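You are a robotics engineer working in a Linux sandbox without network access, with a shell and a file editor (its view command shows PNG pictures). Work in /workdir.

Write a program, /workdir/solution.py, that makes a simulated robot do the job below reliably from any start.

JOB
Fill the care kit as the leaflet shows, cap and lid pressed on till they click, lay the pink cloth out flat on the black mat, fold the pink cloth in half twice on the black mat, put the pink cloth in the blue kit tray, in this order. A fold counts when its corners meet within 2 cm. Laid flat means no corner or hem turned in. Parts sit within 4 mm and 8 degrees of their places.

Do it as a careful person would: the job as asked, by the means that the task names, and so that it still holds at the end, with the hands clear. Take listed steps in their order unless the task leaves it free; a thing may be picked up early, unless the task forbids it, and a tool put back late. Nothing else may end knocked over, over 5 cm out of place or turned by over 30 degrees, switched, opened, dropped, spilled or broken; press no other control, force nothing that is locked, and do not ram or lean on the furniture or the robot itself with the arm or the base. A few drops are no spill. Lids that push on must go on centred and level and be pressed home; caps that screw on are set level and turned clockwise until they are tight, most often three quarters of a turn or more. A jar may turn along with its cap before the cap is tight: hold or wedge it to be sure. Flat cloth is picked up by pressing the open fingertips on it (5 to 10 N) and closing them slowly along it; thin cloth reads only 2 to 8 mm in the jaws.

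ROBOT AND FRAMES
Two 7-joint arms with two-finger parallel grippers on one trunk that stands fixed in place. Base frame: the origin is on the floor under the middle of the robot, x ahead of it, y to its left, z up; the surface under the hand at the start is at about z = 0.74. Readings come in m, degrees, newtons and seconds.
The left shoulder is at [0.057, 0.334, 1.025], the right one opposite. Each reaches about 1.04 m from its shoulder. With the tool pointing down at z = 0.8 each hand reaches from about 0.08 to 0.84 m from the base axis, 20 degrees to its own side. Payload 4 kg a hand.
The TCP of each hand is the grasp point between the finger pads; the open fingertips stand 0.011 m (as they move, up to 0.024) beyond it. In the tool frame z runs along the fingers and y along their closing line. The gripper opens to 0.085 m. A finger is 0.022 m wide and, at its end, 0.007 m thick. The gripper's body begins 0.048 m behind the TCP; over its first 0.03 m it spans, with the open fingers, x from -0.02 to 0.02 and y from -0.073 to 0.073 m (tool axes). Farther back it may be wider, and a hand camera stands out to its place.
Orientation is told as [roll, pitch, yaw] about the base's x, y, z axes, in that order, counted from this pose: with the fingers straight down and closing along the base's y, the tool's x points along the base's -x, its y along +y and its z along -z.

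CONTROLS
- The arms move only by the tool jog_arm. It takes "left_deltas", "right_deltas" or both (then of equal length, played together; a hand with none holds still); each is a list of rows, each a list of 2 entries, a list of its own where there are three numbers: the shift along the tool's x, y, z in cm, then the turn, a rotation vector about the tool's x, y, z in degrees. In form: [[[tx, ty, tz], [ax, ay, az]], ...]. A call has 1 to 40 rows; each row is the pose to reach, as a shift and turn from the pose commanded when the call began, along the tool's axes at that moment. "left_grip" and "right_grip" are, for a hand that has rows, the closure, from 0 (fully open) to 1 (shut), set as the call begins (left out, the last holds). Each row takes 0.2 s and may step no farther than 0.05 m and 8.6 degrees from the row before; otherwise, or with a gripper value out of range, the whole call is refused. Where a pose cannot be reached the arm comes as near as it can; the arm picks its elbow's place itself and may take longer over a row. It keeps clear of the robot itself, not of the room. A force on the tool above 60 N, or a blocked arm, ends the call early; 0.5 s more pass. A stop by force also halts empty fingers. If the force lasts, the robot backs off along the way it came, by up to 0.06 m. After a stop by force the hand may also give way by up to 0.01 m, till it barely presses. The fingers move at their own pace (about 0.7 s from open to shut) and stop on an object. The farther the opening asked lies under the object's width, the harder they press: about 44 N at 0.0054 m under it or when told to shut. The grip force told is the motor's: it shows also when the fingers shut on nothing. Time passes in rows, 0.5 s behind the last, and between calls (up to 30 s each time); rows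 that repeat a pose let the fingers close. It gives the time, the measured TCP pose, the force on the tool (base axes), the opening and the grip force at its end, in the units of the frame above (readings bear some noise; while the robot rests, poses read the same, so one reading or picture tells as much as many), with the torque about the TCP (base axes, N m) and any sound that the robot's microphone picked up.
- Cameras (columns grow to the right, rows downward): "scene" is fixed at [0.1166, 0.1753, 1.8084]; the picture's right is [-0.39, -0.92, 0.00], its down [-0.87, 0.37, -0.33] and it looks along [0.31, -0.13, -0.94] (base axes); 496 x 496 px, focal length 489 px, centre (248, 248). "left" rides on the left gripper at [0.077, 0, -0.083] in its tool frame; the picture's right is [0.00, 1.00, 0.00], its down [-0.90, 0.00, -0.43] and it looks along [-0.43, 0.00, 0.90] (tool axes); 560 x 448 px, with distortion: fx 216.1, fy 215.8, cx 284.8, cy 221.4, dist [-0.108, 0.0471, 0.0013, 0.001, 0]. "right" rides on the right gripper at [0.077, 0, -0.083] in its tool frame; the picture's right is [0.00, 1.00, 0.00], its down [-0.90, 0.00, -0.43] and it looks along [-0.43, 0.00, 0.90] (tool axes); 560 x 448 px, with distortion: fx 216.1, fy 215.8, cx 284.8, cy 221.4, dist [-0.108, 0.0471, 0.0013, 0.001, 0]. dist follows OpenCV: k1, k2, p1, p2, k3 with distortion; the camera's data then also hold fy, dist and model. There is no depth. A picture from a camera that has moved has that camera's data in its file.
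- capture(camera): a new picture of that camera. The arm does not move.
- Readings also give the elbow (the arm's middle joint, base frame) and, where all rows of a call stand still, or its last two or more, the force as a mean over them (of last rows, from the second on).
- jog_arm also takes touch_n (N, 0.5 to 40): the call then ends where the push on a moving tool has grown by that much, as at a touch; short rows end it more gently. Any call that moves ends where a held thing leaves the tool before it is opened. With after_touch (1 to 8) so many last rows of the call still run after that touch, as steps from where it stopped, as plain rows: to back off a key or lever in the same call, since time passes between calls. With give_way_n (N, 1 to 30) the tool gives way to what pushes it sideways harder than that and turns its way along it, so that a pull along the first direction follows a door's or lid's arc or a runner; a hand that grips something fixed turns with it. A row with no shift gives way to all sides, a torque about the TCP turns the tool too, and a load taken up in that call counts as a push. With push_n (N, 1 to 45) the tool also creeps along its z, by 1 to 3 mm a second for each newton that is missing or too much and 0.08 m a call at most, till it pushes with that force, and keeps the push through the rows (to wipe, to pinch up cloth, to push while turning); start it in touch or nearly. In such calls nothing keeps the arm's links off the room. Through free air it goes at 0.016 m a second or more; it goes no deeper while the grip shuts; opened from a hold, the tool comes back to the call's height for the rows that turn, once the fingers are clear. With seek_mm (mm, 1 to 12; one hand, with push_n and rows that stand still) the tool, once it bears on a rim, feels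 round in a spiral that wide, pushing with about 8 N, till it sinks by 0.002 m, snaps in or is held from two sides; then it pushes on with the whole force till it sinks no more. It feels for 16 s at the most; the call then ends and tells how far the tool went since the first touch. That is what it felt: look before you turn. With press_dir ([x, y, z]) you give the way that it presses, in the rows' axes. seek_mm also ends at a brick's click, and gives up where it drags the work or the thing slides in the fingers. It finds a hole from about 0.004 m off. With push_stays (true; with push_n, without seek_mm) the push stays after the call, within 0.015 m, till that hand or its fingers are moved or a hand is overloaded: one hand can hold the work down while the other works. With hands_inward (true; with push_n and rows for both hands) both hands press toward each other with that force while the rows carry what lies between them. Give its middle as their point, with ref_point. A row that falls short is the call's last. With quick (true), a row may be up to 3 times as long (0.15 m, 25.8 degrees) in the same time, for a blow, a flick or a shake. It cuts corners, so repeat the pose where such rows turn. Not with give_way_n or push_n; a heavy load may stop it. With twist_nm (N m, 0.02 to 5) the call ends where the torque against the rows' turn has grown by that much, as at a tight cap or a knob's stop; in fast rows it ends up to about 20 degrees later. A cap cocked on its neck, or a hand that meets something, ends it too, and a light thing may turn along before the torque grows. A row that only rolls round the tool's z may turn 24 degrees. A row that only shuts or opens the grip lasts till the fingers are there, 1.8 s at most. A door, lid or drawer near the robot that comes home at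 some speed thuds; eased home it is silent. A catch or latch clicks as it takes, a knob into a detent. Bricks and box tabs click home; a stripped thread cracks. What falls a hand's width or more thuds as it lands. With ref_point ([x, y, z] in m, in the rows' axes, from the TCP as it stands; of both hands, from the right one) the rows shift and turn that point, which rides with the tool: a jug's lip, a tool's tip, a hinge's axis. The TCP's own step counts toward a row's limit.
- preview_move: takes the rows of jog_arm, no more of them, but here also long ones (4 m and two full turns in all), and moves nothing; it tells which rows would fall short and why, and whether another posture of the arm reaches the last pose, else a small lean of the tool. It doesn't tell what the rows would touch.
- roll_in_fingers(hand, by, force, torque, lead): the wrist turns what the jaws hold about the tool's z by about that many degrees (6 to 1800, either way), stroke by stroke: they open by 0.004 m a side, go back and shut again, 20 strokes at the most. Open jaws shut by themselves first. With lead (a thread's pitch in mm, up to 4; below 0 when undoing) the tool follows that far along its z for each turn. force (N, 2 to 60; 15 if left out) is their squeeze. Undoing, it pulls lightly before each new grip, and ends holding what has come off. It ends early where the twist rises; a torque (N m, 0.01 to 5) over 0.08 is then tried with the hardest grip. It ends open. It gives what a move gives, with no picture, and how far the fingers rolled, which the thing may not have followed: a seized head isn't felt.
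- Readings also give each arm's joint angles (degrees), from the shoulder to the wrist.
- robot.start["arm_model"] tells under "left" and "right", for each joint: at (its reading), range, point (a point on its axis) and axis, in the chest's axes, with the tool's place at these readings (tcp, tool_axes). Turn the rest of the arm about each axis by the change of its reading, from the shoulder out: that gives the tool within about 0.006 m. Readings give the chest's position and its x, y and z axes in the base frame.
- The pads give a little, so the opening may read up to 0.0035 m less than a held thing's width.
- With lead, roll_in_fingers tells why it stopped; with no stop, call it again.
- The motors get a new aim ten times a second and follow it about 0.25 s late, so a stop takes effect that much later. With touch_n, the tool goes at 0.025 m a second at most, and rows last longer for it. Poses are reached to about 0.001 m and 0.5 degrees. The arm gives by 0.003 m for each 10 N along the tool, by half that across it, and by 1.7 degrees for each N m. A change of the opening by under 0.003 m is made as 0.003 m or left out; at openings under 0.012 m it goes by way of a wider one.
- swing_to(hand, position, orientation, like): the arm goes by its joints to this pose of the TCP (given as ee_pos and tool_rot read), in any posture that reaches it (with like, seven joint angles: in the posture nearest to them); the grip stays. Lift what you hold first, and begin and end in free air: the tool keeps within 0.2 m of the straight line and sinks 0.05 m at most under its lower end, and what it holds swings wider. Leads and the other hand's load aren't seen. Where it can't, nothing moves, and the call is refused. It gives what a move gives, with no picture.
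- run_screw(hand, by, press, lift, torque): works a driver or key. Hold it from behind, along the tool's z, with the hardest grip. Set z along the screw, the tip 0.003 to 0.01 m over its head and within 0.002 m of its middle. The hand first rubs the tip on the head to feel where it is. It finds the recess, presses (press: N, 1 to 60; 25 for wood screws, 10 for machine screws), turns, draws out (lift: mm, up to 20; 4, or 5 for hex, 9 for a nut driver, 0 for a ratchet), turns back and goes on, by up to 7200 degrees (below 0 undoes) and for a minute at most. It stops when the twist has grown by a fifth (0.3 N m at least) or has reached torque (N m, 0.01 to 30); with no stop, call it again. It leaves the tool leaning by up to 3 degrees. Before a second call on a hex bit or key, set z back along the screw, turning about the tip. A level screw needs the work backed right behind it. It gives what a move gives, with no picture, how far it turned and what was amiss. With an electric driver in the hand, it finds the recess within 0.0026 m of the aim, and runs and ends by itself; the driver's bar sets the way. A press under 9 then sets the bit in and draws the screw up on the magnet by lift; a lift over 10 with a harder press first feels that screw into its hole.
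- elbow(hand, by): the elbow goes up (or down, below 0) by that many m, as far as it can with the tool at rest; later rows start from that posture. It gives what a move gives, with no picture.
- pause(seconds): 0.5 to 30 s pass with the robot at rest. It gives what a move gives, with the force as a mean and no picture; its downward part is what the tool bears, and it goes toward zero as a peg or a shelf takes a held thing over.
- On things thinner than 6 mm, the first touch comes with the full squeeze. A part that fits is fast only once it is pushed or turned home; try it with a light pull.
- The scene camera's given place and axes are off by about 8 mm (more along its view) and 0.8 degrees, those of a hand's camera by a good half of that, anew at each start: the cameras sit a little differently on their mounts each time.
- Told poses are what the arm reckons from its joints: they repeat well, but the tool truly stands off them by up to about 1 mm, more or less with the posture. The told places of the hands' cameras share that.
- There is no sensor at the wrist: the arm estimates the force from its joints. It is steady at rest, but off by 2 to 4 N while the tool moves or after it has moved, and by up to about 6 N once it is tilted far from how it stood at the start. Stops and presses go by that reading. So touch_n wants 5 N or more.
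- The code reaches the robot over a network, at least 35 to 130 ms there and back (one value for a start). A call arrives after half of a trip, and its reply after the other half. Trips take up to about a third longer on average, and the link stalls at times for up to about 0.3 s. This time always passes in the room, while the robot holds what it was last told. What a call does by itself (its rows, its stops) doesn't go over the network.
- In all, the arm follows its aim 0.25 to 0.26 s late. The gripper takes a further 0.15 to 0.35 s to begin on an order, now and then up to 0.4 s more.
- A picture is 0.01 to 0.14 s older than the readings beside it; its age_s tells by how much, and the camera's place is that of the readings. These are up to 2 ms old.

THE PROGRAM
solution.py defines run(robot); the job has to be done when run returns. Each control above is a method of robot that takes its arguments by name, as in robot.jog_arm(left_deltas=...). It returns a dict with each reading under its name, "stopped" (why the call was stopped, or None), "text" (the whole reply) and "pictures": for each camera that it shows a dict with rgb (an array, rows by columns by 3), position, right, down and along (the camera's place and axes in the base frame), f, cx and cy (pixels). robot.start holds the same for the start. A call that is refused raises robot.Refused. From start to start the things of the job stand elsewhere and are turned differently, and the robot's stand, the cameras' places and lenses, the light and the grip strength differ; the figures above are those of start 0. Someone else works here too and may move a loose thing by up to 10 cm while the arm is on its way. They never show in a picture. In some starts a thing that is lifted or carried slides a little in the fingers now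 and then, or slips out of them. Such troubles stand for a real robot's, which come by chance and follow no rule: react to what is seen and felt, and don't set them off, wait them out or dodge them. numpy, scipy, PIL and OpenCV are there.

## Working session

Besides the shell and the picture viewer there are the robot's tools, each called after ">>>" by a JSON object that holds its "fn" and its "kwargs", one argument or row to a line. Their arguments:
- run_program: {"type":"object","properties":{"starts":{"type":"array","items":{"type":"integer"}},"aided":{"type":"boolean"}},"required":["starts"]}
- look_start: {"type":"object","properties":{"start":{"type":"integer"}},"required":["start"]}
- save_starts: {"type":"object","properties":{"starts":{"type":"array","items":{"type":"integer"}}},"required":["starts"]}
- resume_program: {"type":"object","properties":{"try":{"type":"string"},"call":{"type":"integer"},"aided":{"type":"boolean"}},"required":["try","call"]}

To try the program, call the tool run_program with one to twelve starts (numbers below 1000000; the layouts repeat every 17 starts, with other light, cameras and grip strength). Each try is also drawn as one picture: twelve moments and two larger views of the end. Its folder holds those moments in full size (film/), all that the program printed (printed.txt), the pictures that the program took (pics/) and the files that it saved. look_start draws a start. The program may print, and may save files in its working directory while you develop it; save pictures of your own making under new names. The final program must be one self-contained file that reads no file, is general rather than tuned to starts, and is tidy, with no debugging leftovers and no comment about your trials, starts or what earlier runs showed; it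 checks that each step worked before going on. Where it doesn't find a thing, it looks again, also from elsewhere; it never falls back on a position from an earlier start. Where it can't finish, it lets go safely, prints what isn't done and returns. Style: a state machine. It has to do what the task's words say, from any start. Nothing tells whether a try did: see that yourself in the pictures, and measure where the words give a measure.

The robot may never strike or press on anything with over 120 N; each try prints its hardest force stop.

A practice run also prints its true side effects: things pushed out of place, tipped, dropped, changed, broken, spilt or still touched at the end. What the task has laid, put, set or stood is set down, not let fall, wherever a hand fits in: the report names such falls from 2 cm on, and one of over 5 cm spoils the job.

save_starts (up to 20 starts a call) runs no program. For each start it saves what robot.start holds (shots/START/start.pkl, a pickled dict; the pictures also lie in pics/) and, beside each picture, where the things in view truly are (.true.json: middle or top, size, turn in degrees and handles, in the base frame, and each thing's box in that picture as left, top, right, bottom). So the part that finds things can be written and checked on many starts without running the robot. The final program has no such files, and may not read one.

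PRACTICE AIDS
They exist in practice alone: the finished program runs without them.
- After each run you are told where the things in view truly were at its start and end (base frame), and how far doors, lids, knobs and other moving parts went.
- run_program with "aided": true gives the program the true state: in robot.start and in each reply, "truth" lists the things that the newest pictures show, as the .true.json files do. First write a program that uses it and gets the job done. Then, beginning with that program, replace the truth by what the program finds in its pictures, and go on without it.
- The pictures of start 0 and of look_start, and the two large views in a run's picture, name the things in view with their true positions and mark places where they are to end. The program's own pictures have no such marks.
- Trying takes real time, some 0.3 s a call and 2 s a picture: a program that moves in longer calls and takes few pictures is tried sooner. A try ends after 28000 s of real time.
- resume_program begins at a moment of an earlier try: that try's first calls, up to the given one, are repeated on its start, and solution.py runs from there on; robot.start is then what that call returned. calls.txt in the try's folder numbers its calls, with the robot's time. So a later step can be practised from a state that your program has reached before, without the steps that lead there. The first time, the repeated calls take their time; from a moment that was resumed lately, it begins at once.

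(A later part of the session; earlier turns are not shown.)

```bash
cd /workdir && cat src/60_clothmoves.py
```

```text
@dataclass(frozen=True)
class Grip:
    """A way to pinch cloth: the open fingertips press on it and gather a ridge as they close."""
    opening: float
    outside: float  # how far beyond the given point the outer finger starts
    roll: float  # lowers the outer finger to the mat while the inner one stands on the cloth
    follow: float  # 0.5 keeps the inner finger in its place while they close, 0 their middle


RIDGE = Grip(0.047, 0.0235, 0.0, 0.0)  # astride a line to fold along
HEM = Grip(0.044, 0.003, 0.5, 0.5)
FLAP = Grip(0.036, 0.018, 0.0, 0.5)  # astride a fold that stands up
TWO_LAYERS = 0.00255  # a ridge of one layer reads less in the jaws


@dataclass(frozen=True, eq=False)
class Hold:
    """A pinch: the open hand's pose on the cloth, and the way from its outer finger to its inner one."""
    pose: Pose
    inward: np.ndarray
    grip: Grip
    cost: float = 0.0
    turn: float = 0.0  # what the hand has to turn by to line the held hem up
    level: float = TABLE  # the height of the fingertips when they bear on the cloth

    def closed_to(self, opening, z):
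        """The pose for this opening, with the fingertips at height z."""
        pose, grip = self.pose, self.grip
        spot = pose.point + pose.axes[:, 2] * tip_length(grip.opening) + self.inward * (grip.opening - opening) * grip.follow
        roll = grip.roll * np.sign(self.inward @ towards(pose.heading + 90))
        return fingertips_on(at(spot, z), pose.heading, pose.pitch, roll, opening)


def astride(point, inward, heading, pitch, level=TABLE):
    """The hold that gathers a ridge from point on inward. The hand leans about the fingertips' edges at point."""
    middle = at(point + inward * 0.011 * towards(pitch)[0], TABLE)
    return Hold(fingertips_on(middle, heading, pitch, 0, RIDGE.opening), towards(heading + 90), RIDGE, level=level)


def hands_apart(left, right):
    """Can both hands take these poses without meeting, or one of them being under the other arm?"""
    body = np.vstack(hand_pieces(HEM.opening))[::3]
    one, other = (pose.point + body @ pose.axes.T for pose in (left, right))
    return norm(one[:, None] - other).min() > 0.07 and all(
        norm(np.linspace(SHOULDER[hand], own.point, 20)[:, :2] - beside.point[:2]).min() > 0.14
        for hand, own, beside in (('left', left, right), ('right', right, left)))


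class ClothMoves(Machine):
    """What the hands can do with cloth. The left hand does the looking and the dragging."""

    def __init__(self, hands):
        super().__init__(hands)
        self.mat = self.room = self.shape = None

    def look_at_cloth(self, z=TABLE):
        """Looks at the mat, and from elsewhere if the cloth is not all in view there."""
        best = None
        for x, y in ((0, 0), (0.1, 0.12), (0.3, 0.1), (0, -0.3), (0.1, 0.3), (-0.15, 0)):
            beyond = max(0, x - 0.14)
            pose = lookout('left', self.mat.world([x - beyond, y, 0]), 0.42, pitch=8 + 120 * beyond)
            view = self.look_from('left', pose, FULL_OPENING)
            shape, whole = cloth_shape(view, self.mat.world([x, y, 0]), self.room, z)
            if shape and (whole or best is None or shape.area > best.area):
                best = shape
            if whole:
                break
        if best is None:
            raise GiveUp('the cloth is nowhere to be seen')
        self.shape = best
        return best

    def hover(self, hand, pose, opening):
        """Brings the hand over the cloth, a hand's width short of pose."""
        now, above = self.hands.pose[hand], pose.shifted(UP * 0.02 - pose.axes[:, 2] * 0.05)
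        high = above.at_least(OVER_PARTS + 0.04)
        self.hands.move(**{hand: [high if now.point[2] > OVER_PARTS else now, above]}, opening=opening)

    # ---- dragging

    def sliding_way(self, start, end):
        """Poses that take the left fingertips from start to end, or None."""
        points = np.linspace(at(start, TABLE), at(end, TABLE), 2 + int(norm(end - start) / 0.1))
        ahead, ways = azimuth('left', points.mean(0)), []
        for turn in (0, 45, -45, 90, -90):
            way = [self.room.touching('left', point, ahead + turn) for point in points]
            if all(way):
                ways.append((max(norm(pose.angles[1:]) for pose in way) + abs(turn) / 5, way))
                if ways[-1][0] < 20:
                    break
        return min(ways, key=lambda option: option[0])[1] if ways else None

    def slide(self, way):
        """Draws the cloth's top layer along with the shut left fingertips, through the given poses."""
        self.hover('left', way[0], 0.0)
        self.hands.move(left=way[0].shifted(UP * 0.014), step=0.02)
        landing = [way[0].shifted(UP * z) for z in (0.007, 0.002)]
        self.hands.bear_down(self.hands.paths({'left': landing + [pose.shifted(-UP * 0.0012) for pose in way[:1] + way + way[-1:]]}, 0.01))
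        self.hands.move(left=way[-1].shifted(UP * 0.04))

    # ---- pinching

    def holds_at(self, hand, point, inward, grip, slacks=(0,)):
        """The pinches that the hand can make at point, closing along inward or turned from it by one of the slacks."""
        for flip, slack in itertools.product((90, -90), slacks):
            closing = spin(slack) @ inward
            spot = at(point + closing * (grip.opening / 2 - grip.outside - 0.011 * abs(towards(slack)[1])), TABLE)
            ahead = azimuth(hand, spot)
            heading = ahead + wrap(bearing(closing) + flip - ahead)
            pose = self.room.touching(hand, spot, heading, grip.opening, level=True, most=45)
            if pose:
                yield Hold(pose, closing, grip, abs(slack) / 15 + (pose.pitch / 30) ** 2 + abs(heading - ahead) / 200)

    def best_hold(self, hand, point, inward, grip):
        return min(self.holds_at(hand, point, inward, grip), key=lambda hold: hold.cost, default=None)

    def approach(self, holds):
        """Brings the hands over their holds. Tells whether the cloth still lies where it was seen."""
        for hand, hold in holds.items():
            self.hover(hand, hold.pose, hold.grip.opening)
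        return self.shape.lies_in(self.hands.look(hand))

    def bear_down(self, holds, opening, depths, shut=False):
        self.hands.bear_down({hand: [hold.closed_to(opening, hold.level - depth) for depth in depths]
                              for hand, hold in holds.items()}, 0.0 if shut else opening)

    def land(self, holds):
        """Presses the hovering fingertips on the cloth. Returns the holds with the heights that they met it at."""
        opening = max(hold.grip.opening for hold in holds.values())
        self.hands.move(**{hand: hold.closed_to(opening, TABLE + 0.016) for hand, hold in holds.items()})
        self.bear_down(holds, opening, (-0.009, -0.003, 0.002, 0.005, 0.005))
        return {hand: replace(hold, level=TABLE + (self.hands.measured(hand).point - hold.closed_to(opening, TABLE).point)[2])
                for hand, hold in holds.items()}

    def rock(self, hand, holds, opening):
        """Takes the landed hand through the holds, which differ in how they lean."""
        self.hands.bear_down({hand: [hold.closed_to(opening, hold.level - 0.004) for hold in holds + holds[-1:]]}, opening)

    def gather(self, holds):
        """Shuts the landed fingers step by step. Tells whether all hands hold cloth."""
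        for opening in np.arange(0.012, max(map(self.hands.opening, holds)) - 0.002, 0.006)[::-1]:
            self.bear_down(holds, opening, [0.004])
        self.bear_down(holds, 0.004, [0.002] * 3, shut=True)
        self.bear_down(holds, 0.004, [-0.003] * 2, shut=True)
        return self.holding(*holds)

    def spread(self, holds):
        """Undoes a pinch: the fingertips stroke the ridge flat as they open."""
        for opening in (0.014, 0.026, 0.038):
            self.bear_down(holds, opening, [0.001])
        self.let_go(*holds)

    def holding(self, *hands):
        return all(self.hands.opening(hand) > 0.001 for hand in hands)

    def carry(self, stations, step):
        self.hands.move(**{hand: [station[hand] for station in stations] for hand in stations[0]}, step=step)

    def let_go(self, *hands, wipe=np.zeros(3)):
        """Opens the hands a little, strokes the cloth along wipe and lifts them off; the right one goes to rest."""
        poses = {hand: self.hands.pose[hand] for hand in hands}
        self.hands.play({hand: [pose] * 2 for hand, pose in poses.items()}, max(0.03, *map(self.hands.opening, hands)))
        for shift, step in ((wipe, 0.008), (wipe + UP * 0.055, 0.015)):
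            self.hands.move(**{hand: pose.shifted(shift) for hand, pose in poses.items()}, step=step)
        if 'right' in hands:
            now = self.hands.pose['right']
            self.hands.move(right=[now.shifted([-0.03, -0.04, 0.09]), REST['right']])

    # ---- hanging it up and laying it down

    def trail(self, end, onward, run, wipe):
        """Lifts the ridge that both hands hold till the halves hang together, and lays them down behind it.

        On its way down the ridge travels onward by run, which unrolls corners that meet the mat the wrong way round.
        It comes to rest across that way, with its middle at end.
        """
        def station(middle, height, share=1.0):
            turn = share * wrap(2 * (bearing(poses['left'].tip - poses['right'].tip) - bearing(onward) - 90)) / -2
            return {hand: tips_at(at(middle + spin(turn) @ (pose.tip - start) * 0.995, TABLE + height),
                                  pose.heading + turn, pose.pitch) for hand, pose in poses.items()}

        poses = dict(self.hands.pose)
        start = (poses['left'].tip + poses['right'].tip) / 2
        self.carry([station(start, 0.04, 0)], 0.012)
        self.carry([station(start, 0.165, 0), station(end - onward * run, 0.165)], 0.02)
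        self.carry([station(end - onward * run * left, height)
                    for left, height in ((0.93, 0.128), (0.74, 0.112), (0.45, 0.07), (0.115, 0.02), (0, 0.006))], 0.015)
        openings = {hand: self.hands.opening(hand) for hand in poses}
        self.let_go(*poses, wipe=onward * wipe)
        return openings

    def corner_holds(self, hand, tip, way):
        """The pinches near a tip, on the hem that leads (way) to the other hand."""
        sign = 1 if hand == 'left' else -1
        spots = [azimuth(hand, self.mat.world([x, 0.1 * sign, 0])) for x in (-0.2, 0.12)]
        point, along, stray = self.shape.edge(tip, way, 0.04)
        turn = wrap(-90 * sign - bearing(along))
        for hold in self.holds_at(hand, point, np.cross(UP, along) * way, HEM, (0, 15, -15)):
            if all(abs(hold.pose.heading + turn - spot) < 135 for spot in spots):
                yield replace(hold, turn=turn, cost=hold.cost + 6 * ramp(stray, 0.002, 0.008))

    def pair_holds(self, first, second):
        """Holds for both hands at two tips that follow each other counterclockwise, or None."""
        ends, pairs = [(first, 1), (second, -1)], []
        for left, right in (ends, ends[::-1]):
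            if left[0].point[1] > right[0].point[1] - 0.05:
                pairs += itertools.product(self.corner_holds('left', *left), self.corner_holds('right', *right))
        for left, right in sorted(pairs, key=lambda pair: pair[0].cost + pair[1].cost):
            if hands_apart(left.pose, right.pose):
                return {'left': left, 'right': right}

    def shake_out(self, holds):
        """Lifts the cloth by a hem, pulls that taut and lays the cloth down away from the robot."""
        def station(middle, gap, share=1.0):
            across = towards(90 + (1 - share) * (bearing(left - right) - 90))
            return {hand: tips_at(middle + side * gap / 2 * across, holds[hand].pose.heading + share * holds[hand].turn)
                    for hand, side in (('left', 1), ('right', -1))}

        if not self.approach(holds) or not self.gather(self.land(holds)):
            return self.let_go(*holds)
        left, right = (self.hands.pose[hand].tip for hand in ('left', 'right'))
        gap, top = norm(left - right), self.mat.world([-0.1, -0.015, 0])
        self.carry([station(at((left + right) / 2 * (1 - share) + top * share, TABLE + z), gap, share)
                    for share, z in ((0, 0.04), (0.25, 0.15), (0.5, 0.23), (0.75, 0.3), (1, 0.32))], 0.035)
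        self.hands.feel('left', self.hands.pose['left'].shifted(towards(90) * max(0.01, 0.29 - gap)), 5)
        if not self.holding(*holds):
            raise Interrupted('the cloth slipped')
        gap = norm(self.hands.pose['left'].tip - self.hands.pose['right'].tip) - 0.008
        self.carry([station(self.mat.world([x, -0.015, z]), gap)
                    for x, z in ((-0.2, 0.31), (-0.2, 0.26), (-0.08, 0.13), (0.05, 0.03), (0.085, 0.005))], 0.025)
        self.let_go(*holds, wipe=towards(0) * 0.035)
```

```bash
cd /workdir && cat src/61_clothjob.py src/90_run.py
```

```text
class ClothJob(ClothMoves):
    """Lays the cloth flat, folds it twice and puts it in the tray."""

    def __init__(self, hands, kit):
        super().__init__(hands)
        self.kit = kit
        self.folds = 0
        self.least_lack, self.stalled = math.inf, 0  # the flattest that it has lain, and how many looks ago
        self.dragged_to = []

    # ---- finding the mat and the cloth

    def begin(self):
        self.hands.move(right=[self.hands.pose['right'].at_least(OVER_PARTS + 0.05), REST['right']])
        return self.calibrate

    def find_mat(self):
        for spot in ((0.48, 0.2), (0.4, 0.05), (0.55, 0.35), (0.6, 0.1)):
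            view = self.look_from('left', lookout('left', spot, 0.48, pitch=10))
            self.mat = spot_mat(view)
            if self.mat:
                return view
        raise GiveUp('the mat is nowhere to be seen')

    def calibrate(self):
        """Finds how the left camera sits on its hand, and what stands behind the mat."""
        self.count('calibrate', 3)
        views = [self.find_mat()]
        ahead = azimuth('left', self.mat.origin)
        for x, y, height, heading, pitch in ((0, 0, 0.26, ahead + 90, 0), (-0.03, 0, 0.26, ahead - 90, 0),
                                             (0, 0, 0.42, 0, 8), (0.08, -0.1, 0.42, 0, 25), (0.12, 0.15, 0.42, 0, 28)):
            views.append(self.look_from('left', lookout('left', self.mat.world([x, y, 0]), height, heading, pitch)))
        self.mat, mount, share = align(MAT_OUTLINE, self.mat, views, self.hands.mounts['left'])
        if share < 0.6:
            return self.calibrate
        self.hands.mounts['left'] = mount
        self.room = Room(self.mat, views, self.kit)
        return self.inspect

    def inspect(self):
        """Looks at the cloth and decides what it needs next."""
        self.count('look at the cloth', 60)
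        shape = self.look_at_cloth(TABLE + 0.001 * 2 ** self.folds)
        on_mat = self.room.margin(shape.outline).min() > 0.002
        if self.folds == 2 and shape.is_rectangle(SIDE / 2 - 0.006, SIDE / 2):
            return self.stow
        if self.folds and shape.is_rectangle(SIDE / 2, SIDE):
            return self.fold_twice
        if self.folds or shape.lack < self.least_lack - 0.006:
            self.folds, self.least_lack, self.stalled = 0, shape.lack, 0
        else:
            self.stalled += 1
        if shape.is_flat(0.01 if self.stalled < 3 else 0.02):
            return self.fold_once if on_mat else self.centre
        if self.stalled >= 8:
            return self.lift_and_lay
        if shape.area < 0.052:
            return self.draw_out
        if self.stalled in (2, 5) and shape.lack < 0.04:
            return self.iron
        return self.centre if self.stalled == 3 else self.smooth

    # ---- laying it flat

    def drag(self, options, otherwise=None):
        """Makes the cheapest drag that the hand has room for, of options (cost, start, end)."""
        def cost(option):
            return option[0] + 3 * sum(norm(option[1] - end) < 0.03 for end in self.dragged_to[-3:])

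        for _, start, end in sorted(options, key=cost):
            way = self.sliding_way(start, end)
            if way:
                self.dragged_to.append(end)
                self.slide(way)
                return self.inspect
        return otherwise or self.lift_and_lay

    def draw_out(self):
        """Draws a heap's most corner-like tip over the mat, so that the cloth trails out behind it."""
        shape, options = self.shape, []
        ends = self.mat.world(grid(0.18, 0.02))
        ends = ends[(ends[:, 0] < self.mat.origin[0] + 0.15) & (self.room.margin(ends) > 0.012)]
        for tip in shape.tips:
            way, length = unit(ends - tip.inside + 1e-9), norm(ends - tip.inside)
            outward = unit(unit(tip.point - shape.middle) - 0.5 * tip.inward)
            middles = shape.middle + way * np.maximum(length - 0.1, 0)[:, None]
            cost = (min(tip.flaw, 5) + 5 * (1 - way @ outward) + 4 * ramp(length, 0.14, 0.0)
                    + 25 * norm(middles - self.mat.world([-0.01, -0.02, 0])))
            options.append((cost.min(), tip.inside, ends[cost.argmin()]))
        return self.drag(options)

    def corner_drags(self, unrolling):
        """Outward drags of the corners, rated by where they leave the cloth and by how much they unroll of it.

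        What is turned under sticks to the mat, so it rolls out as the rest is drawn away from it.
        """
        shape, options = self.shape, []
        rim, gaps = shape.shortfalls()
        missing = norm(gaps)
        slants, lengths = np.array(list(itertools.product(range(-40, 41, 10), np.arange(0.06 if self.stalled else 0.03, 0.25, 0.015)))).T
        for tip in shape.tips:
            ends = tip.inside - lengths[:, None] * np.array([spin(slant) @ tip.inward for slant in slants])
            moved, turns = shape.dragged(tip.inside, ends, rim)
            outline, _ = shape.dragged(tip.inside, ends, shape.outline[::20])
            rolled = 0.4 * ((moved - rim) * unit(gaps + 1e-9)).sum(-1)
            rolled = np.minimum(rolled, np.maximum(rolled, 0) * ramp(missing, 0.02, 0.04))
            left = np.maximum(missing + rolled, -0.01) * (missing > 0.009)
            cost = (unrolling * (1000 * left.mean(1) + 500 * left.max(1))
                    + 300 * np.maximum(0.03 - self.room.margin(moved), 0).mean(1)
                    + 300 * (~self.room.on_table(outline, 0) | (self.room.gap(outline) < 0.005)).mean(1)
                    + 0.15 * np.abs(wrap(4 * (shape.whole.turn + turns)) / 4)
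                    + 2 / (1 + self.stalled) * np.clip(tip.flaw - 1.5, 0, 6) + (slants / 35) ** 2)
            cost[~self.room.on_table(ends, 0.018)] = math.inf
            options += [(cost[k], tip.inside, ends[k]) for k in np.argsort(cost)[:6] if cost[k] < math.inf]
        return options

    def smooth(self):
        return self.drag(self.corner_drags(unrolling=True))

    def centre(self):
        return self.drag(self.corner_drags(unrolling=False))

    def iron(self):
        """What does not roll out may be curled up: strokes it down toward its place."""
        rim, gaps = self.shape.shortfalls()
        point, gap = max(zip(rim, gaps), key=lambda pair: norm(pair[1]))
        start = point - gap - 0.016 * unit(gap)
        ends = [start + length * unit(gap) for length in (0.06, 0.04, 0.02)]
        return self.drag([(-norm(end - start), start, end) for end in ends if self.room.on_table(end, 0.012)], self.centre)

    def lift_and_lay(self):
        """What dragging does not undo falls open when the cloth hangs by two neighbouring corners."""
        self.count('lift the cloth', 8)
        shape, plans, self.least_lack = self.shape, [], math.inf
        for first, second in itertools.permutations([tip for tip in shape.tips if tip.angle < 130], 2):
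            beyond = shape.share_beyond(first.point, second.point)
            if 0.17 < norm(second.point - first.point) < 0.32 and beyond < 0.3:
                holds = self.pair_holds(first, second)
                if holds:
                    plans.append((min(first.flaw, 5) + min(second.flaw, 5) + 10 * beyond
                                  + sum(hold.cost for hold in holds.values()) / 3, holds))
        if not plans:
            return self.draw_out
        self.shake_out(min(plans, key=lambda plan: plan[0])[1])
        return self.inspect

    # ---- folding it

    def fold_once(self):
        """Both hands lift the cloth by the ends of its middle line, so that the halves hang equally long."""
        near_right, far_right, far_left, near_left = self.shape.corners()
        left, right = (near_left + far_left) / 2, (near_right + far_right) / 2
        inward = {'left': unit(right - left), 'right': unit(left - right)}
        onward = np.cross(inward['right'], UP)
        holds = {hand: self.best_hold(hand, end + inward[hand] * 0.014, onward, RIDGE)
                 for hand, end in (('left', left), ('right', right))}
        if not all(holds.values()):
            return self.centre
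        if not self.approach(holds):
            self.let_go(*holds)
            return self.inspect
        self.gather(holds := self.land(holds))
        for hand, other in itertools.permutations(holds):
            if self.holding(other) and not self.holding(hand):  # a ridge that is lifted runs on to the far hem
                self.hands.move(**{one: self.hands.pose[one].shifted(UP * 0.025) for one in holds}, step=0.012)
                self.hands.set_opening(RIDGE.opening, hand)
                self.gather(self.land({hand: replace(holds[hand], pose=holds[hand].pose.shifted(inward[hand] * 0.01))}))
        if self.holding(*holds):
            self.folds = 1
            self.trail(self.mat.world([0.05, -0.03, 0]), self.mat.way(0), 0.215, 0.025)
        else:
            self.let_go(*holds)
        return self.inspect

    def fold_twice(self):
        """Lifts the strip by its middle line too. Fingertips only draw the layer that they stand on, so the right hand
        slides the upper hem back a little, then leans and stands on the lower one."""
        near_right, far_right, far_left, near_left = self.shape.corners()
        along = unit(near_left + far_left - near_right - far_right)
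        back = np.cross(along, UP)
        hem, spine = self.shape.hem(-back, (near_right + near_left) / 2), self.shape.hem(back, (far_right + far_left) / 2)

        def hem_now():
            shift = hem_shift(self.hands.look('right'), hem + np.linspace(-0.016, 0.016, 11)[:, None] * along, -back)
            return hem - back * (shift or 0)

        def right(pitch, level=TABLE):
            return astride(edge, back, bearing(back) + 180, pitch, level)

        edge = hem - back * 0.005
        self.hands.move(left=tips_at(self.mat.world([0.1, 0.2, 0.22]), 0))
        if not self.approach({'right': right(2)}):
            self.let_go('right')
            return self.inspect
        hem = hem_now()
        edge = hem - back * 0.005
        level = self.land({'right': right(2)})['right'].level
        self.bear_down({'right': right(2, level)}, RIDGE.opening, [0.0005])
        for _ in range(6):  # the lower layer may slide along for a while
            if (edge - hem) @ back < 0.0025:
                edge = hem + back * 0.0037
                self.bear_down({'right': right(2, level)}, RIDGE.opening, [0.0005] * 3)
                hem = hem_now()
        level -= 0.0012
        self.rock('right', [right(pitch, level) for pitch in np.linspace(2, -28, 6)], RIDGE.opening)
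        left = astride(spine - back * VAR['inside'], -back, bearing(back), -4)
        self.hover('left', left.pose, RIDGE.opening)
        holds = {**self.land({'left': left}), 'right': right(-28, level)}
        self.gather(holds)
        for _ in range(2):
            if self.holding('left') and self.hands.opening('right') < TWO_LAYERS:
                self.hands.play({'right': [holds['right'].closed_to(0.02, TABLE + z) for z in (0.008, 0.012)]}, RIDGE.opening)
                hem = hem_now()
                edge = hem + back * 0.0035
                self.gather(self.land({'right': right(-28)}))
        if self.holding('left') and self.hands.opening('right') >= TWO_LAYERS:
            self.folds = 2
            self.trail(self.mat.world([0.0, -0.125, 0]), self.mat.way(-90), 0.28, 0.0)
        else:
            self.spread(holds)
        return self.inspect

    # ---- putting it in the tray

    def stow(self):
        """Draws the folded cloth by its last fold over the tray's rim, so that its layers never hang free."""
        self.count('put the cloth in the tray', 6)
        near_right, far_right, *_ = self.shape.corners()
        along = unit(far_right - near_right)
        inward = np.cross(UP, along)
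        self.hands.move(left=REST['left'])
        self.kit.find_tray()
        tray = self.kit.tray
        hold = self.best_hold('right', self.shape.hem(-inward, (near_right + far_right) / 2), inward, FLAP)
        self.approach({'right': hold})
        self.hands.move(right=[hold.closed_to(FLAP.opening, TABLE + z) for z in (0.02, 0.005)], step=0.012)
        for opening in (0.027, 0.018, 0.012, 0.004):
            self.hands.play({'right': [hold.closed_to(opening, TABLE + 0.005)] * 2}, opening if opening > 0.01 else 0.0)
        start = self.hands.pose['right'].tip
        heading = hold.pose.heading + wrap(tray.turn - bearing(along))
        way = [at(start - inward * 0.005, TABLE + 0.03)] + [
            tray.world(COMPARTMENT + [0, y, z]) for y, z in ((0.144, 0.075), (-0.006, 0.075), (-0.041, 0.04), (-0.066, 0.011))]
        self.hands.move(right=[tips_at(point, heading) for point in way], step=0.015)
        self.let_go('right')
        return self.check_stowed

    def check_stowed(self):
        spot = self.kit.tray.world(COMPARTMENT)
        view = self.look_from('left', lookout('left', spot + [0, 0.05, 0], 0.36, pitch=8), FULL_OPENING)
        cloth_shape(view, spot, self.room, TABLE + 0.01)

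    def recover(self):
        """Trails what is still held down onto the mat, lets go and clears the hands away."""
        poses = dict(self.hands.pose)
        held = [hand for hand in poses if 0.0003 < self.hands.opening(hand) < 0.012 and poses[hand].tip[2] > TABLE + 0.05]
        if held:
            middle = np.mean([poses[hand].tip for hand in held], 0)
            for x, sink in ((-0.1, 0), (0.05, middle[2] - TABLE - 0.012)):
                shift = [self.mat.origin[0] + x - middle[0], 0, 0]
                self.hands.move(**{hand: tips_at(poses[hand].tip + shift - UP * sink, poses[hand].heading)
                                   for hand in held}, step=0.025)
        self.hands.set_opening(0.04, 'left', 'right')
        for hand in ('left', 'right'):
            self.hands.move(**{hand: self.hands.pose[hand].at_least(OVER_PARTS + 0.05)})
        for hand in ('right', 'left'):
            self.hands.swing(hand, REST[hand])
        return self.inspect


def run(robot):
    hands = Hands(robot)
    kit = KitJob(hands)
    try:
        kit.run()
        ClothJob(hands, kit).run()
    except GiveUp as reason:
        print('Not done:', reason)
```

```bash
cd /workdir && cat src/40_cloth.py src/20_view.py
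```

```text
# ---------------------------------------------------------------------------- the cloth

SIDE = 0.298
MAT_HALF = np.array([0.195, 0.22])
MAT_OUTLINE = Outline(*rectangle(-MAT_HALF, MAT_HALF, 0.0), np.array([-0.5, 1.0, 0.0]))


def spot_mat(view):
    """A rough place of the black mat, or None."""
    black = spot_rectangle(view, 'dark', TABLE, 0.06)
    if black is None or abs(max(black[1]) - 2 * MAT_HALF[1]) > 0.04:
        return None
    middle, sides, turn = black
    return Place(at(middle, TABLE), wrap(2 * (turn + 90 * (sides[0] > sides[1]))) / 2)


def is_pink(rgb):
    red, green, blue = np.moveaxis(rgb, -1, 0)
    excess = 0.65 * red + 0.35 * blue - green
    return (excess > np.maximum(12, 0.12 * red)) & (blue > 0.85 * green) & (red > 0.97 * blue) & (green > 0.35 * red)


class Room:
    """What the hands must keep clear of at the mat: the filled kit, and all that hides the table behind the mat."""

    STEP = 0.005

    def __init__(self, mat, views, kit):
        self.mat, self.kit = mat, kit
        cells = mat.origin + grid(0.6, self.STEP)
        on_mat = self.margin(cells) > -0.005
        free = (cells[:, 0] < mat.origin[0] + 0.13) | (np.abs(kit.tray.local(cells)[:, :2]) < TRAY_HALF + 0.015).all(1)
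        for view in views:
            free |= view.shows(cells) & ((view.colour_at(cells, 'table') > 0.4) | is_pink(view.rgb[view.pixels(cells)])
                                         | on_mat & (view.colour_at(cells, 'dark') > 0.5))
        self.first, self.gaps = cells[0], distance_transform_edt(~opened(square(~free), 5)) * self.STEP

    def margin(self, points):
        """How far inside the mat's edges the points lie."""
        return (MAT_HALF - np.abs(self.mat.local(points)[..., :2])).min(-1)

    def on_table(self, points, margin):
        """Do the points lie this far inside the table's edges and the tray's side?"""
        x, y, _ = np.moveaxis(self.mat.local(points), -1, 0)
        return np.minimum.reduce([x + 0.225, 0.27 - y, y + 0.225]) > margin

    def gap(self, points):
        """How far the points lie from what stands behind the mat."""
        index = np.rint((points - self.first) / self.STEP).astype(int).clip(0, len(self.gaps) - 1)
        return self.gaps[index[..., 0], index[..., 1]]

    def admits(self, pose, body):
        """Is there room for the hand, given by the points of its body, at pose?"""
        points = pose.point + body @ pose.axes.T
        return self.gap(points).min() > 0.012 and clearance(points, self.kit.tray, self.kit.standing()) > 0.008

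    def touching(self, hand, point, heading, opening=0.0, level=False, most=54):
        """The pose with the fingertips on point that leans least, or None. If level, both touch."""
        body = np.vstack(hand_pieces(opening))
        for pitch, roll in LEANS:
            if math.hypot(pitch, roll) > most:
                return None
            if roll == 0 or not level and pitch % 9 == roll % 9 == 0:
                pose = fingertips_on(point, heading, pitch, roll, opening)
                if reachable(hand, pose) and reachable(hand, pose.shifted(UP * 0.04)) and self.admits(pose, body):
                    return pose


def fingertips_on(point, heading, pitch, roll, opening):
    """The pose in which the fingertips' middle is over point and their lowest edge as high as it."""
    pose = Pose(point, heading, pitch, roll)
    edge = np.abs(pose.axes[2, :2]) @ [0.011, opening / 2 + 0.007]
    return pose.holding([0, 0, tip_length(opening)], point + UP * edge)


def line_through(points):
    """A line's middle and direction, and how far the points stray from it."""
    middle = points.mean(0)
    along = np.linalg.svd(points - middle, full_matrices=False)[2][0]
    along *= np.sign(along @ (points[-1] - points[0]))
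    return middle, along, np.abs((points - middle) @ np.cross(UP, along)).max()


def crossing(point, along, other, other_along):
    return point + along * np.linalg.lstsq(np.array([along, -other_along]).T, other - point, rcond=None)[0][0]


def hem_shift(view, points, outward):
    """How far outward the cloth's edge lies from the points where it was, or None if it is not near them."""
    offsets, strength = view.edges(np.maximum(view.rgb @ [1, -1, 0], 0), points, np.tile(-outward, (len(points), 1)), 0.012)
    return -np.median(offsets[strength > 0.3]) if (strength > 0.3).mean() > 0.5 else None


@dataclass(frozen=True, eq=False)
class Tip:
    """A point where the cloth's outline turns. flaw is near 0 where it looks like a true, flat corner."""
    index: int
    point: np.ndarray
    ahead: np.ndarray  # the outline's direction from here, counterclockwise
    behind: np.ndarray  # and clockwise
    angle: float
    flaw: float

    @property
    def inward(self):
        return unit(self.ahead + self.behind)

    @property
    def inside(self):
        """Where a fingertip just fits on it."""
        return self.point + 0.016 * self.inward


class Shape:
    """The cloth as seen from above. Its outline has a point each mm, counterclockwise."""

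    def __init__(self, outline):
        self.outline = outline
        moments = cv2.moments((outline[:, :2] * 1000).astype(np.float32))
        self.area = moments['m00'] / 1e6
        self.middle = at(np.array([moments['m10'], moments['m01']]) / moments['m00'] / 1000, outline[0, 2])
        behind, ahead = (np.roll(outline, shift, 0) - outline for shift in (14, -14))
        angles = np.degrees(np.arctan2(np.cross(ahead, behind)[:, 2], (ahead * behind).sum(1))) % 360
        self.tips = [self.tip(k) for k in np.flatnonzero(angles < 140)
                     if angles[k] == angles.take(k + np.arange(-12, 13), mode='wrap').min()]

    def stretch(self, index, first, last):
        """The outline's points from first to last mm beyond index."""
        return self.outline.take(index + np.arange(first, last, np.sign(last)), 0, mode='wrap')

    def tip(self, index):
        (middle, ahead, stray), (other, behind, other_stray) = (
            line_through(self.stretch(index, 5 * way, 30 * way)) for way in (1, -1))
        angle = (bearing(behind) - bearing(ahead)) % 360
        apex = crossing(middle, ahead, other, behind)
        blunt = norm(self.stretch(index, -6, 7) - apex).min()
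        bowed = max(line_through(self.stretch(index, 5 * way, 70 * way))[2] for way in (1, -1))
        flaw = (abs(angle - 90) / 10 + max(0, blunt - 0.0015) / 0.001 + max(0, stray - 0.0006, other_stray - 0.0006) / 0.0007
                + min(1.0, max(0, bowed - 0.002) / 0.003))
        return Tip(index, apex if blunt < 0.005 else self.outline[index], ahead, behind, angle, flaw)

    def edge(self, tip, way, distance):
        """The outline at this distance from the tip, counterclockwise (way 1) or clockwise (-1):
        its point, its direction away from the tip, and how far it strays from a straight line on the way."""
        mm = round(distance * 1000)
        point, along, _ = line_through(self.stretch(tip.index, (mm - 16) * way, (mm + 17) * way))
        return point, along, line_through(self.stretch(tip.index, 5 * way, (mm + 17) * way))[2]

    def corners(self):
        """Where the lines of its four sides meet: near right, far right, far left, near left."""
        middle, _, turn = cv2.minAreaRect(self.outline[:, :2].astype(np.float32))
        offsets, sides = self.outline - at(middle, self.middle[2]), []
        for outward in (towards(wrap(4 * turn) / 4 + a) for a in (180, -90, 0, 90)):
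            along = offsets @ np.cross(UP, outward)
            side = self.outline[(offsets @ outward > 0) & (np.abs(along) < 0.75 * along.max())]
            x, y, *point = cv2.fitLine(side[:, :2].astype(np.float32) * 1000, cv2.DIST_HUBER, 0, 0.01, 0.01).ravel()
            sides.append((at(point, self.middle[2] * 1000) / 1000, at((x, y), 0)))
        return np.array([crossing(*sides[k], *sides[(k + 1) % 4]) for k in range(4)])

    @cached_property
    def whole(self):
        """The place of the whole square whose sides follow most of the outline."""
        def flush(values):
            low, high = values.min() + SIDE / 2, values.max() - SIDE / 2
            middles = (low, high) if low - high > 0.012 else [(low + high) / 2]
            return max((np.exp(-((np.abs(values - middle) - SIDE / 2) / 0.005) ** 2).sum(), middle) for middle in middles)

        def fit(turn):
            (one, x), (other, y) = (flush(values) for values in (self.outline @ spin(turn)).T[:2])
            return one + other, Place(spin(turn) @ [x, y, self.middle[2]], turn)

        return max(map(fit, np.arange(-45, 45, 0.5)), key=lambda option: option[0])[1]

    def shortfalls(self):
        """Points round the whole square, and the way from the outline to each."""
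        rim = self.whole.world([point for point in grid(SIDE / 2, SIDE / 4) if np.abs(point).max() > 0.4 * SIDE])
        return rim, rim - self.outline[norm(rim[:, None] - self.outline).argmin(1)]

    @cached_property
    def lack(self):
        """By how much the outline falls short of the whole square, where it does most."""
        return norm(self.shortfalls()[1]).max()

    def is_flat(self, slack):
        return self.area > 0.955 * SIDE ** 2 and self.lack < slack

    def lies_in(self, view):
        """Does the view show the cloth's edges where they were?"""
        inward = np.cross(UP, unit(np.roll(self.outline, -5, 0) - np.roll(self.outline, 5, 0)))
        inside, outside = self.outline + 0.008 * inward, self.outline - 0.008 * inward
        fits = is_pink(view.rgb[view.pixels(inside)]) & ~is_pink(view.rgb[view.pixels(outside)])
        shown = view.shows(inside) & view.shows(outside)
        return fits[shown].sum() > 0.7 * shown.sum()

    def is_rectangle(self, width, length):
        """Is this the shape of layers of that size whose edges lie on each other?"""
        sides = sorted(cv2.minAreaRect(self.outline[:, :2].astype(np.float32))[1])
        return np.abs(np.subtract(sides, (width, length))).max() < 0.018 and self.area > 0.84 * width * length

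    def dragged(self, start, ends, points):
        """Where the points get to and how far the cloth turns, as it trails behind start going to each of the ends."""
        arm, axis, shifts = norm(start - self.middle), unit(start - self.middle), ends - start
        off = np.arctan2(np.cross(axis, shifts)[:, 2], shifts @ axis)
        turns = off - 2 * np.arctan(np.tan(off / 2) * np.exp(-norm(shifts) / (arm + self.area / 6 / arm)))
        spins = Rotation.from_rotvec(turns[:, None] * UP).as_matrix()
        return ends[:, None] + np.einsum('kij,pj->kpi', spins, points - start), np.degrees(turns)

    def hem(self, outward, point):
        """The outline's outermost point on the line through point, as a finger's width meets it."""
        beside = np.abs((self.outline - point) @ np.cross(UP, outward))
        return point + outward * ((self.outline[beside < beside.min() + 0.01] - point) @ outward).max()

    def share_beyond(self, a, b):
        """The share of the area that lies to the right of the line from a to b."""
        right = np.cross(UP, unit(a - b))
        cut = self.outline - np.minimum((self.outline - a) @ right, 0)[:, None] * right
        return cv2.contourArea(cut[:, :2].astype(np.float32)) / self.area


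def cloth_shape(view, middle, room, z=TABLE):
    """The shape of the cloth round middle, or None, and whether all of it is in view."""
    cells = at(middle, z) + grid(0.34, 0.001)
    image = square(np.stack([view.sample(view.rgb[..., k], cells) for k in range(3)], -1))
    red, shown = image[..., 0], square(view.shows(cells))
    glaring = (red > 200) & square((room.margin(cells) > 0) & (room.gap(cells) > 0.01))
    mask = largest(opened(shown & (is_pink(cv2.GaussianBlur(image, (0, 0), 1)) | glaring), 7)).astype(np.uint8)
    if mask.sum() < 3000:
        return None, False
    # The edge lies where the red is halfway between the cloth's and the ground's.
    inside, near = (grow(mask, np.ones((7, 7))) > 0 for grow in (cv2.erode, cv2.dilate))
    high, low = (cv2.GaussianBlur(red * zone, (0, 0), 4) / (cv2.GaussianBlur(np.float32(zone), (0, 0), 4) + 1e-9)
                 for zone in (inside, ~near))
    mask = inside | near & np.where(high > low + 25, red > (high + low) / 2, mask > 0)
    contour = max(cv2.findContours(mask.astype(np.uint8), cv2.RETR_EXTERNAL, cv2.CHAIN_APPROX_NONE)[0], key=len)[:, 0]
    outline = gaussian_filter1d(square(cells)[contour[:, 1], contour[:, 0]], 1.0, axis=0, mode='wrap')
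    outline = outline[::int(np.sign(cv2.contourArea(outline[:, :2].astype(np.float32), True)))]
    outline = np.vstack([outline, outline[:1]])
    run = np.r_[0, np.cumsum(norm(np.diff(outline, axis=0)))]
    outline = np.stack([np.interp(np.arange(0, run[-1], 0.001), run, column) for column in outline.T], -1)
    return Shape(outline), bool(np.pad(shown[1:-1, 1:-1], 1)[near].all())


# ---------------------------------------------------------------------------- pictures

TABLE_COLOUR = np.array([77.0, 145.0, 123.0])
COLOURS = ('table', 'tray', 'grey', 'white', 'dark', 'red', 'orange', 'brown', 'yellow', 'green',
           'blue', 'purple')


def sort_colours(rgb):
    """How well each pixel fits each of COLOURS, with the green table as the white balance."""
    red, green, blue = np.moveaxis(rgb, -1, 0)
    table = rgb[(green > 1.4 * red) & (green > 0.98 * blue) & (green > 50)]
    gain = TABLE_COLOUR / np.median(table, 0) if len(table) > 500 else 1.0
    balanced = (cv2.GaussianBlur(rgb, (0, 0), 0.6) * gain / 255).astype(np.float32)
    hue, sat, value = np.moveaxis(cv2.cvtColor(balanced, cv2.COLOR_RGB2HSV), -1, 0)

    def tint(middle, half, least):
        return ramp(np.abs(wrap(hue - middle)), half + 8, half) * ramp(sat, least - 0.12, least)

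    pale = ramp(sat, 0.36, 0.24)
    glare = np.maximum(tint(42, 20, 0.2), pale) * ramp(value, 0.55, 0.7)
    return np.stack([
        tint(161, 7, 0.33), tint(217, 10, 0.36), pale * ramp(value, 0.22, 0.32),
        pale * ramp(value, 0.36, 0.52), np.maximum(ramp(value, 0.2, 0.13), pale * ramp(value, 0.5, 0.4)),
        tint(0, 9, 0.55), np.maximum(tint(33, 14, 0.3) * ramp(value, 0.4, 0.55), glare), tint(27, 15, 0.42),
        tint(60, 12, 0.5), tint(134, 11, 0.5), tint(212, 10, 0.62), tint(270, 15, 0.28)], -1)


class View:
    """A picture by the camera of the hand at pose. mount (a turn and a shift) corrects the camera's place."""

    def __init__(self, picture, pose, opening, mount):
        self.rgb = picture['rgb'].astype(np.float32)
        self.told_origin = pose.point + pose.axes @ CAMERA_ON_TOOL
        self.told_axes = Rotation.from_matrix(
            np.array([picture['right'], picture['down'], picture['along']]).T).as_matrix()
        self.focal = np.array([picture['f'], picture.get('fy', picture['f'])])
        self.centre = np.array([picture['cx'], picture['cy']]) - 0.5
        self.dist = np.array(picture.get('dist', np.zeros(5)), float)
        self.remount(mount)
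        self.colours = sort_colours(self.rgb)
        hidden = np.pad(np.zeros(np.subtract(self.rgb.shape[:2], 2), np.uint8), 1, constant_values=1)
        for piece in hand_pieces(opening)[:8]:
            pixels = self.project(pose.point + piece @ pose.axes.T)
            cv2.fillConvexPoly(hidden, cv2.convexHull(pixels.astype(np.int32)), 1)
        self.free = cv2.dilate(hidden, np.ones((9, 9))) == 0

    def remount(self, mount):
        self.axes = self.told_axes @ Rotation.from_rotvec(mount[:3]).as_matrix()
        self.origin = self.told_origin + self.told_axes @ mount[3:]

    def project(self, points):
        local = (points - self.origin) @ self.axes
        depth = np.maximum(local[..., 2], 1e-3)
        x, y = local[..., 0] / depth, local[..., 1] / depth
        k1, k2, p1, p2, k3 = self.dist
        r2 = np.minimum(x * x + y * y, 6.0)
        gain = 1 + r2 * (k1 + r2 * (k2 + r2 * k3))
        bent = np.stack([x * gain + 2 * p1 * x * y + p2 * (r2 + 2 * x * x),
                         y * gain + 2 * p2 * x * y + p1 * (r2 + 2 * y * y)], -1)
        return bent * self.focal + self.centre

    def pixels(self, points):
        u, v = np.moveaxis(np.rint(self.project(points).clip(-1, 1e4)).astype(int), -1, 0)
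        return v.clip(0, self.rgb.shape[0] - 1), u.clip(0, self.rgb.shape[1] - 1)

    def shows(self, points):
        return self.free[self.pixels(points)]

    def sample(self, image, points):
        pixels = np.moveaxis(self.project(points)[..., ::-1], -1, 0)
        return map_coordinates(image, pixels, order=1, mode='nearest')

    def colour_at(self, points, colour):
        """How well the points fit a colour, given by its name or by one number for each point."""
        return self.colours[(*self.pixels(points), COLOURS.index(colour) if isinstance(colour, str) else colour)]

    def edges(self, image, points, normals, span):
        """For each point: how far along its normal the image rises most steeply, and by how much."""
        step = 0.0002
        offsets = np.arange(-span - 0.002, span + 0.002, step)
        profile = self.sample(image, points[:, None] + offsets[:, None] * normals[:, None])
        slope = gaussian_filter1d(profile, 3.0, axis=1, order=1, mode='nearest')
        peak = slope[:, 10:-10].argmax(1) + 10
        before, top, after = (slope[np.arange(len(points)), peak + k] for k in (-1, 0, 1))
        fine = np.clip(0.5 * (before - after) / np.minimum(before - 2 * top + after, -1e-9), -1, 1)
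        clear = (top >= before) & (top >= after) & self.shows(points)
        return offsets[peak] + step * fine, top * clear


def opened(mask, size):
    """The mask without what is thinner than size."""
    return cv2.morphologyEx(mask.astype(np.uint8), cv2.MORPH_OPEN, np.ones((size, size))) > 0


def largest(mask):
    """The mask's largest connected patch."""
    count, labels, stats, _ = cv2.connectedComponentsWithStats(mask.astype(np.uint8))
    return labels == 1 + stats[1:, cv2.CC_STAT_AREA].argmax() if count > 1 else mask


def spot_rectangle(view, colour, z, least_area):
    """The middle, the sides and the turn of the largest patch of this colour at height z, or None."""
    cells = at(view.origin, z) + grid(0.5, 0.005)
    patch = cells[largest(opened(square(view.shows(cells) & (view.colour_at(cells, colour) > 0.5)), 7)).ravel()]
    return cv2.minAreaRect(patch[:, :2].astype(np.float32)) if len(patch) * 0.005 ** 2 > least_area else None


@dataclass(frozen=True, eq=False)
class Outline:
    """Points on a thing's edges, in its own frame; the normals lead to where shade(rgb) is higher."""
    points: np.ndarray
    normals: np.ndarray
    shade: np.ndarray


def rectangle(low, high, z):
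    """Points on a rectangle's sides, clear of its corners, and their outward normals."""
    points, normals = [], []
    for along, across in ((0, 1), (1, 0)):
        for side, sign in ((low, -1), (high, 1)):
            for t in np.linspace(low[along] + 0.015, high[along] - 0.015, 24):
                points.append(np.eye(3)[along] * t + np.eye(3)[across] * side[across] + UP * z)
                normals.append(np.eye(3)[across] * sign)
    return np.array(points), np.array(normals)


def align(outline, place, views, mount=None):
    """Moves place till the outline lies on the edges in the views; corrects mount too if given.

    Returns the place, the mount and the share of the outline in view that found its edge.
    """
    def placed(x):
        return Place(at(x[:2], place.origin[2]), math.degrees(x[2]))

    def misfits(x):
        moved = placed(x).world(outline.points)
        found = [] if mount is None else [x[3:6] / 0.03, x[6:] / 0.02]
        for view, (keep, pixels, across) in zip(views, seen):
            if mount is not None:
                view.remount(x[3:])
            found.append(((view.project(moved[keep]) - pixels) * across).sum(1))
        return np.concatenate(found)

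    x = np.r_[place.origin[:2], math.radians(place.turn), [] if mount is None else mount]
    for span in (0.014, 0.008, 0.004, 0.002, 0.002):
        points, normals = placed(x).world(outline.points), outline.normals @ spin(placed(x).turn).T
        seen = []
        for view in views:
            offsets, strength = view.edges(view.rgb @ outline.shade, points, normals, span)
            keep = strength > 0.35
            edge = (points + offsets[:, None] * normals)[keep]
            pixels = view.project(edge)
            tangent = unit(view.project(edge + 0.001 * np.cross(UP, normals[keep])) - pixels)
            seen.append((keep, pixels, tangent[:, ::-1] * [1, -1]))
        if sum(keep.sum() for keep, _, _ in seen) < 30:
            return place, mount, 0.0
        x = least_squares(misfits, x, loss='cauchy', f_scale=150 * span, x_scale=0.001).x
    good = (np.abs(misfits(x)) < 0.8).sum() / sum(view.shows(points).sum() for view in views)
    return placed(x), x[3:], good
```

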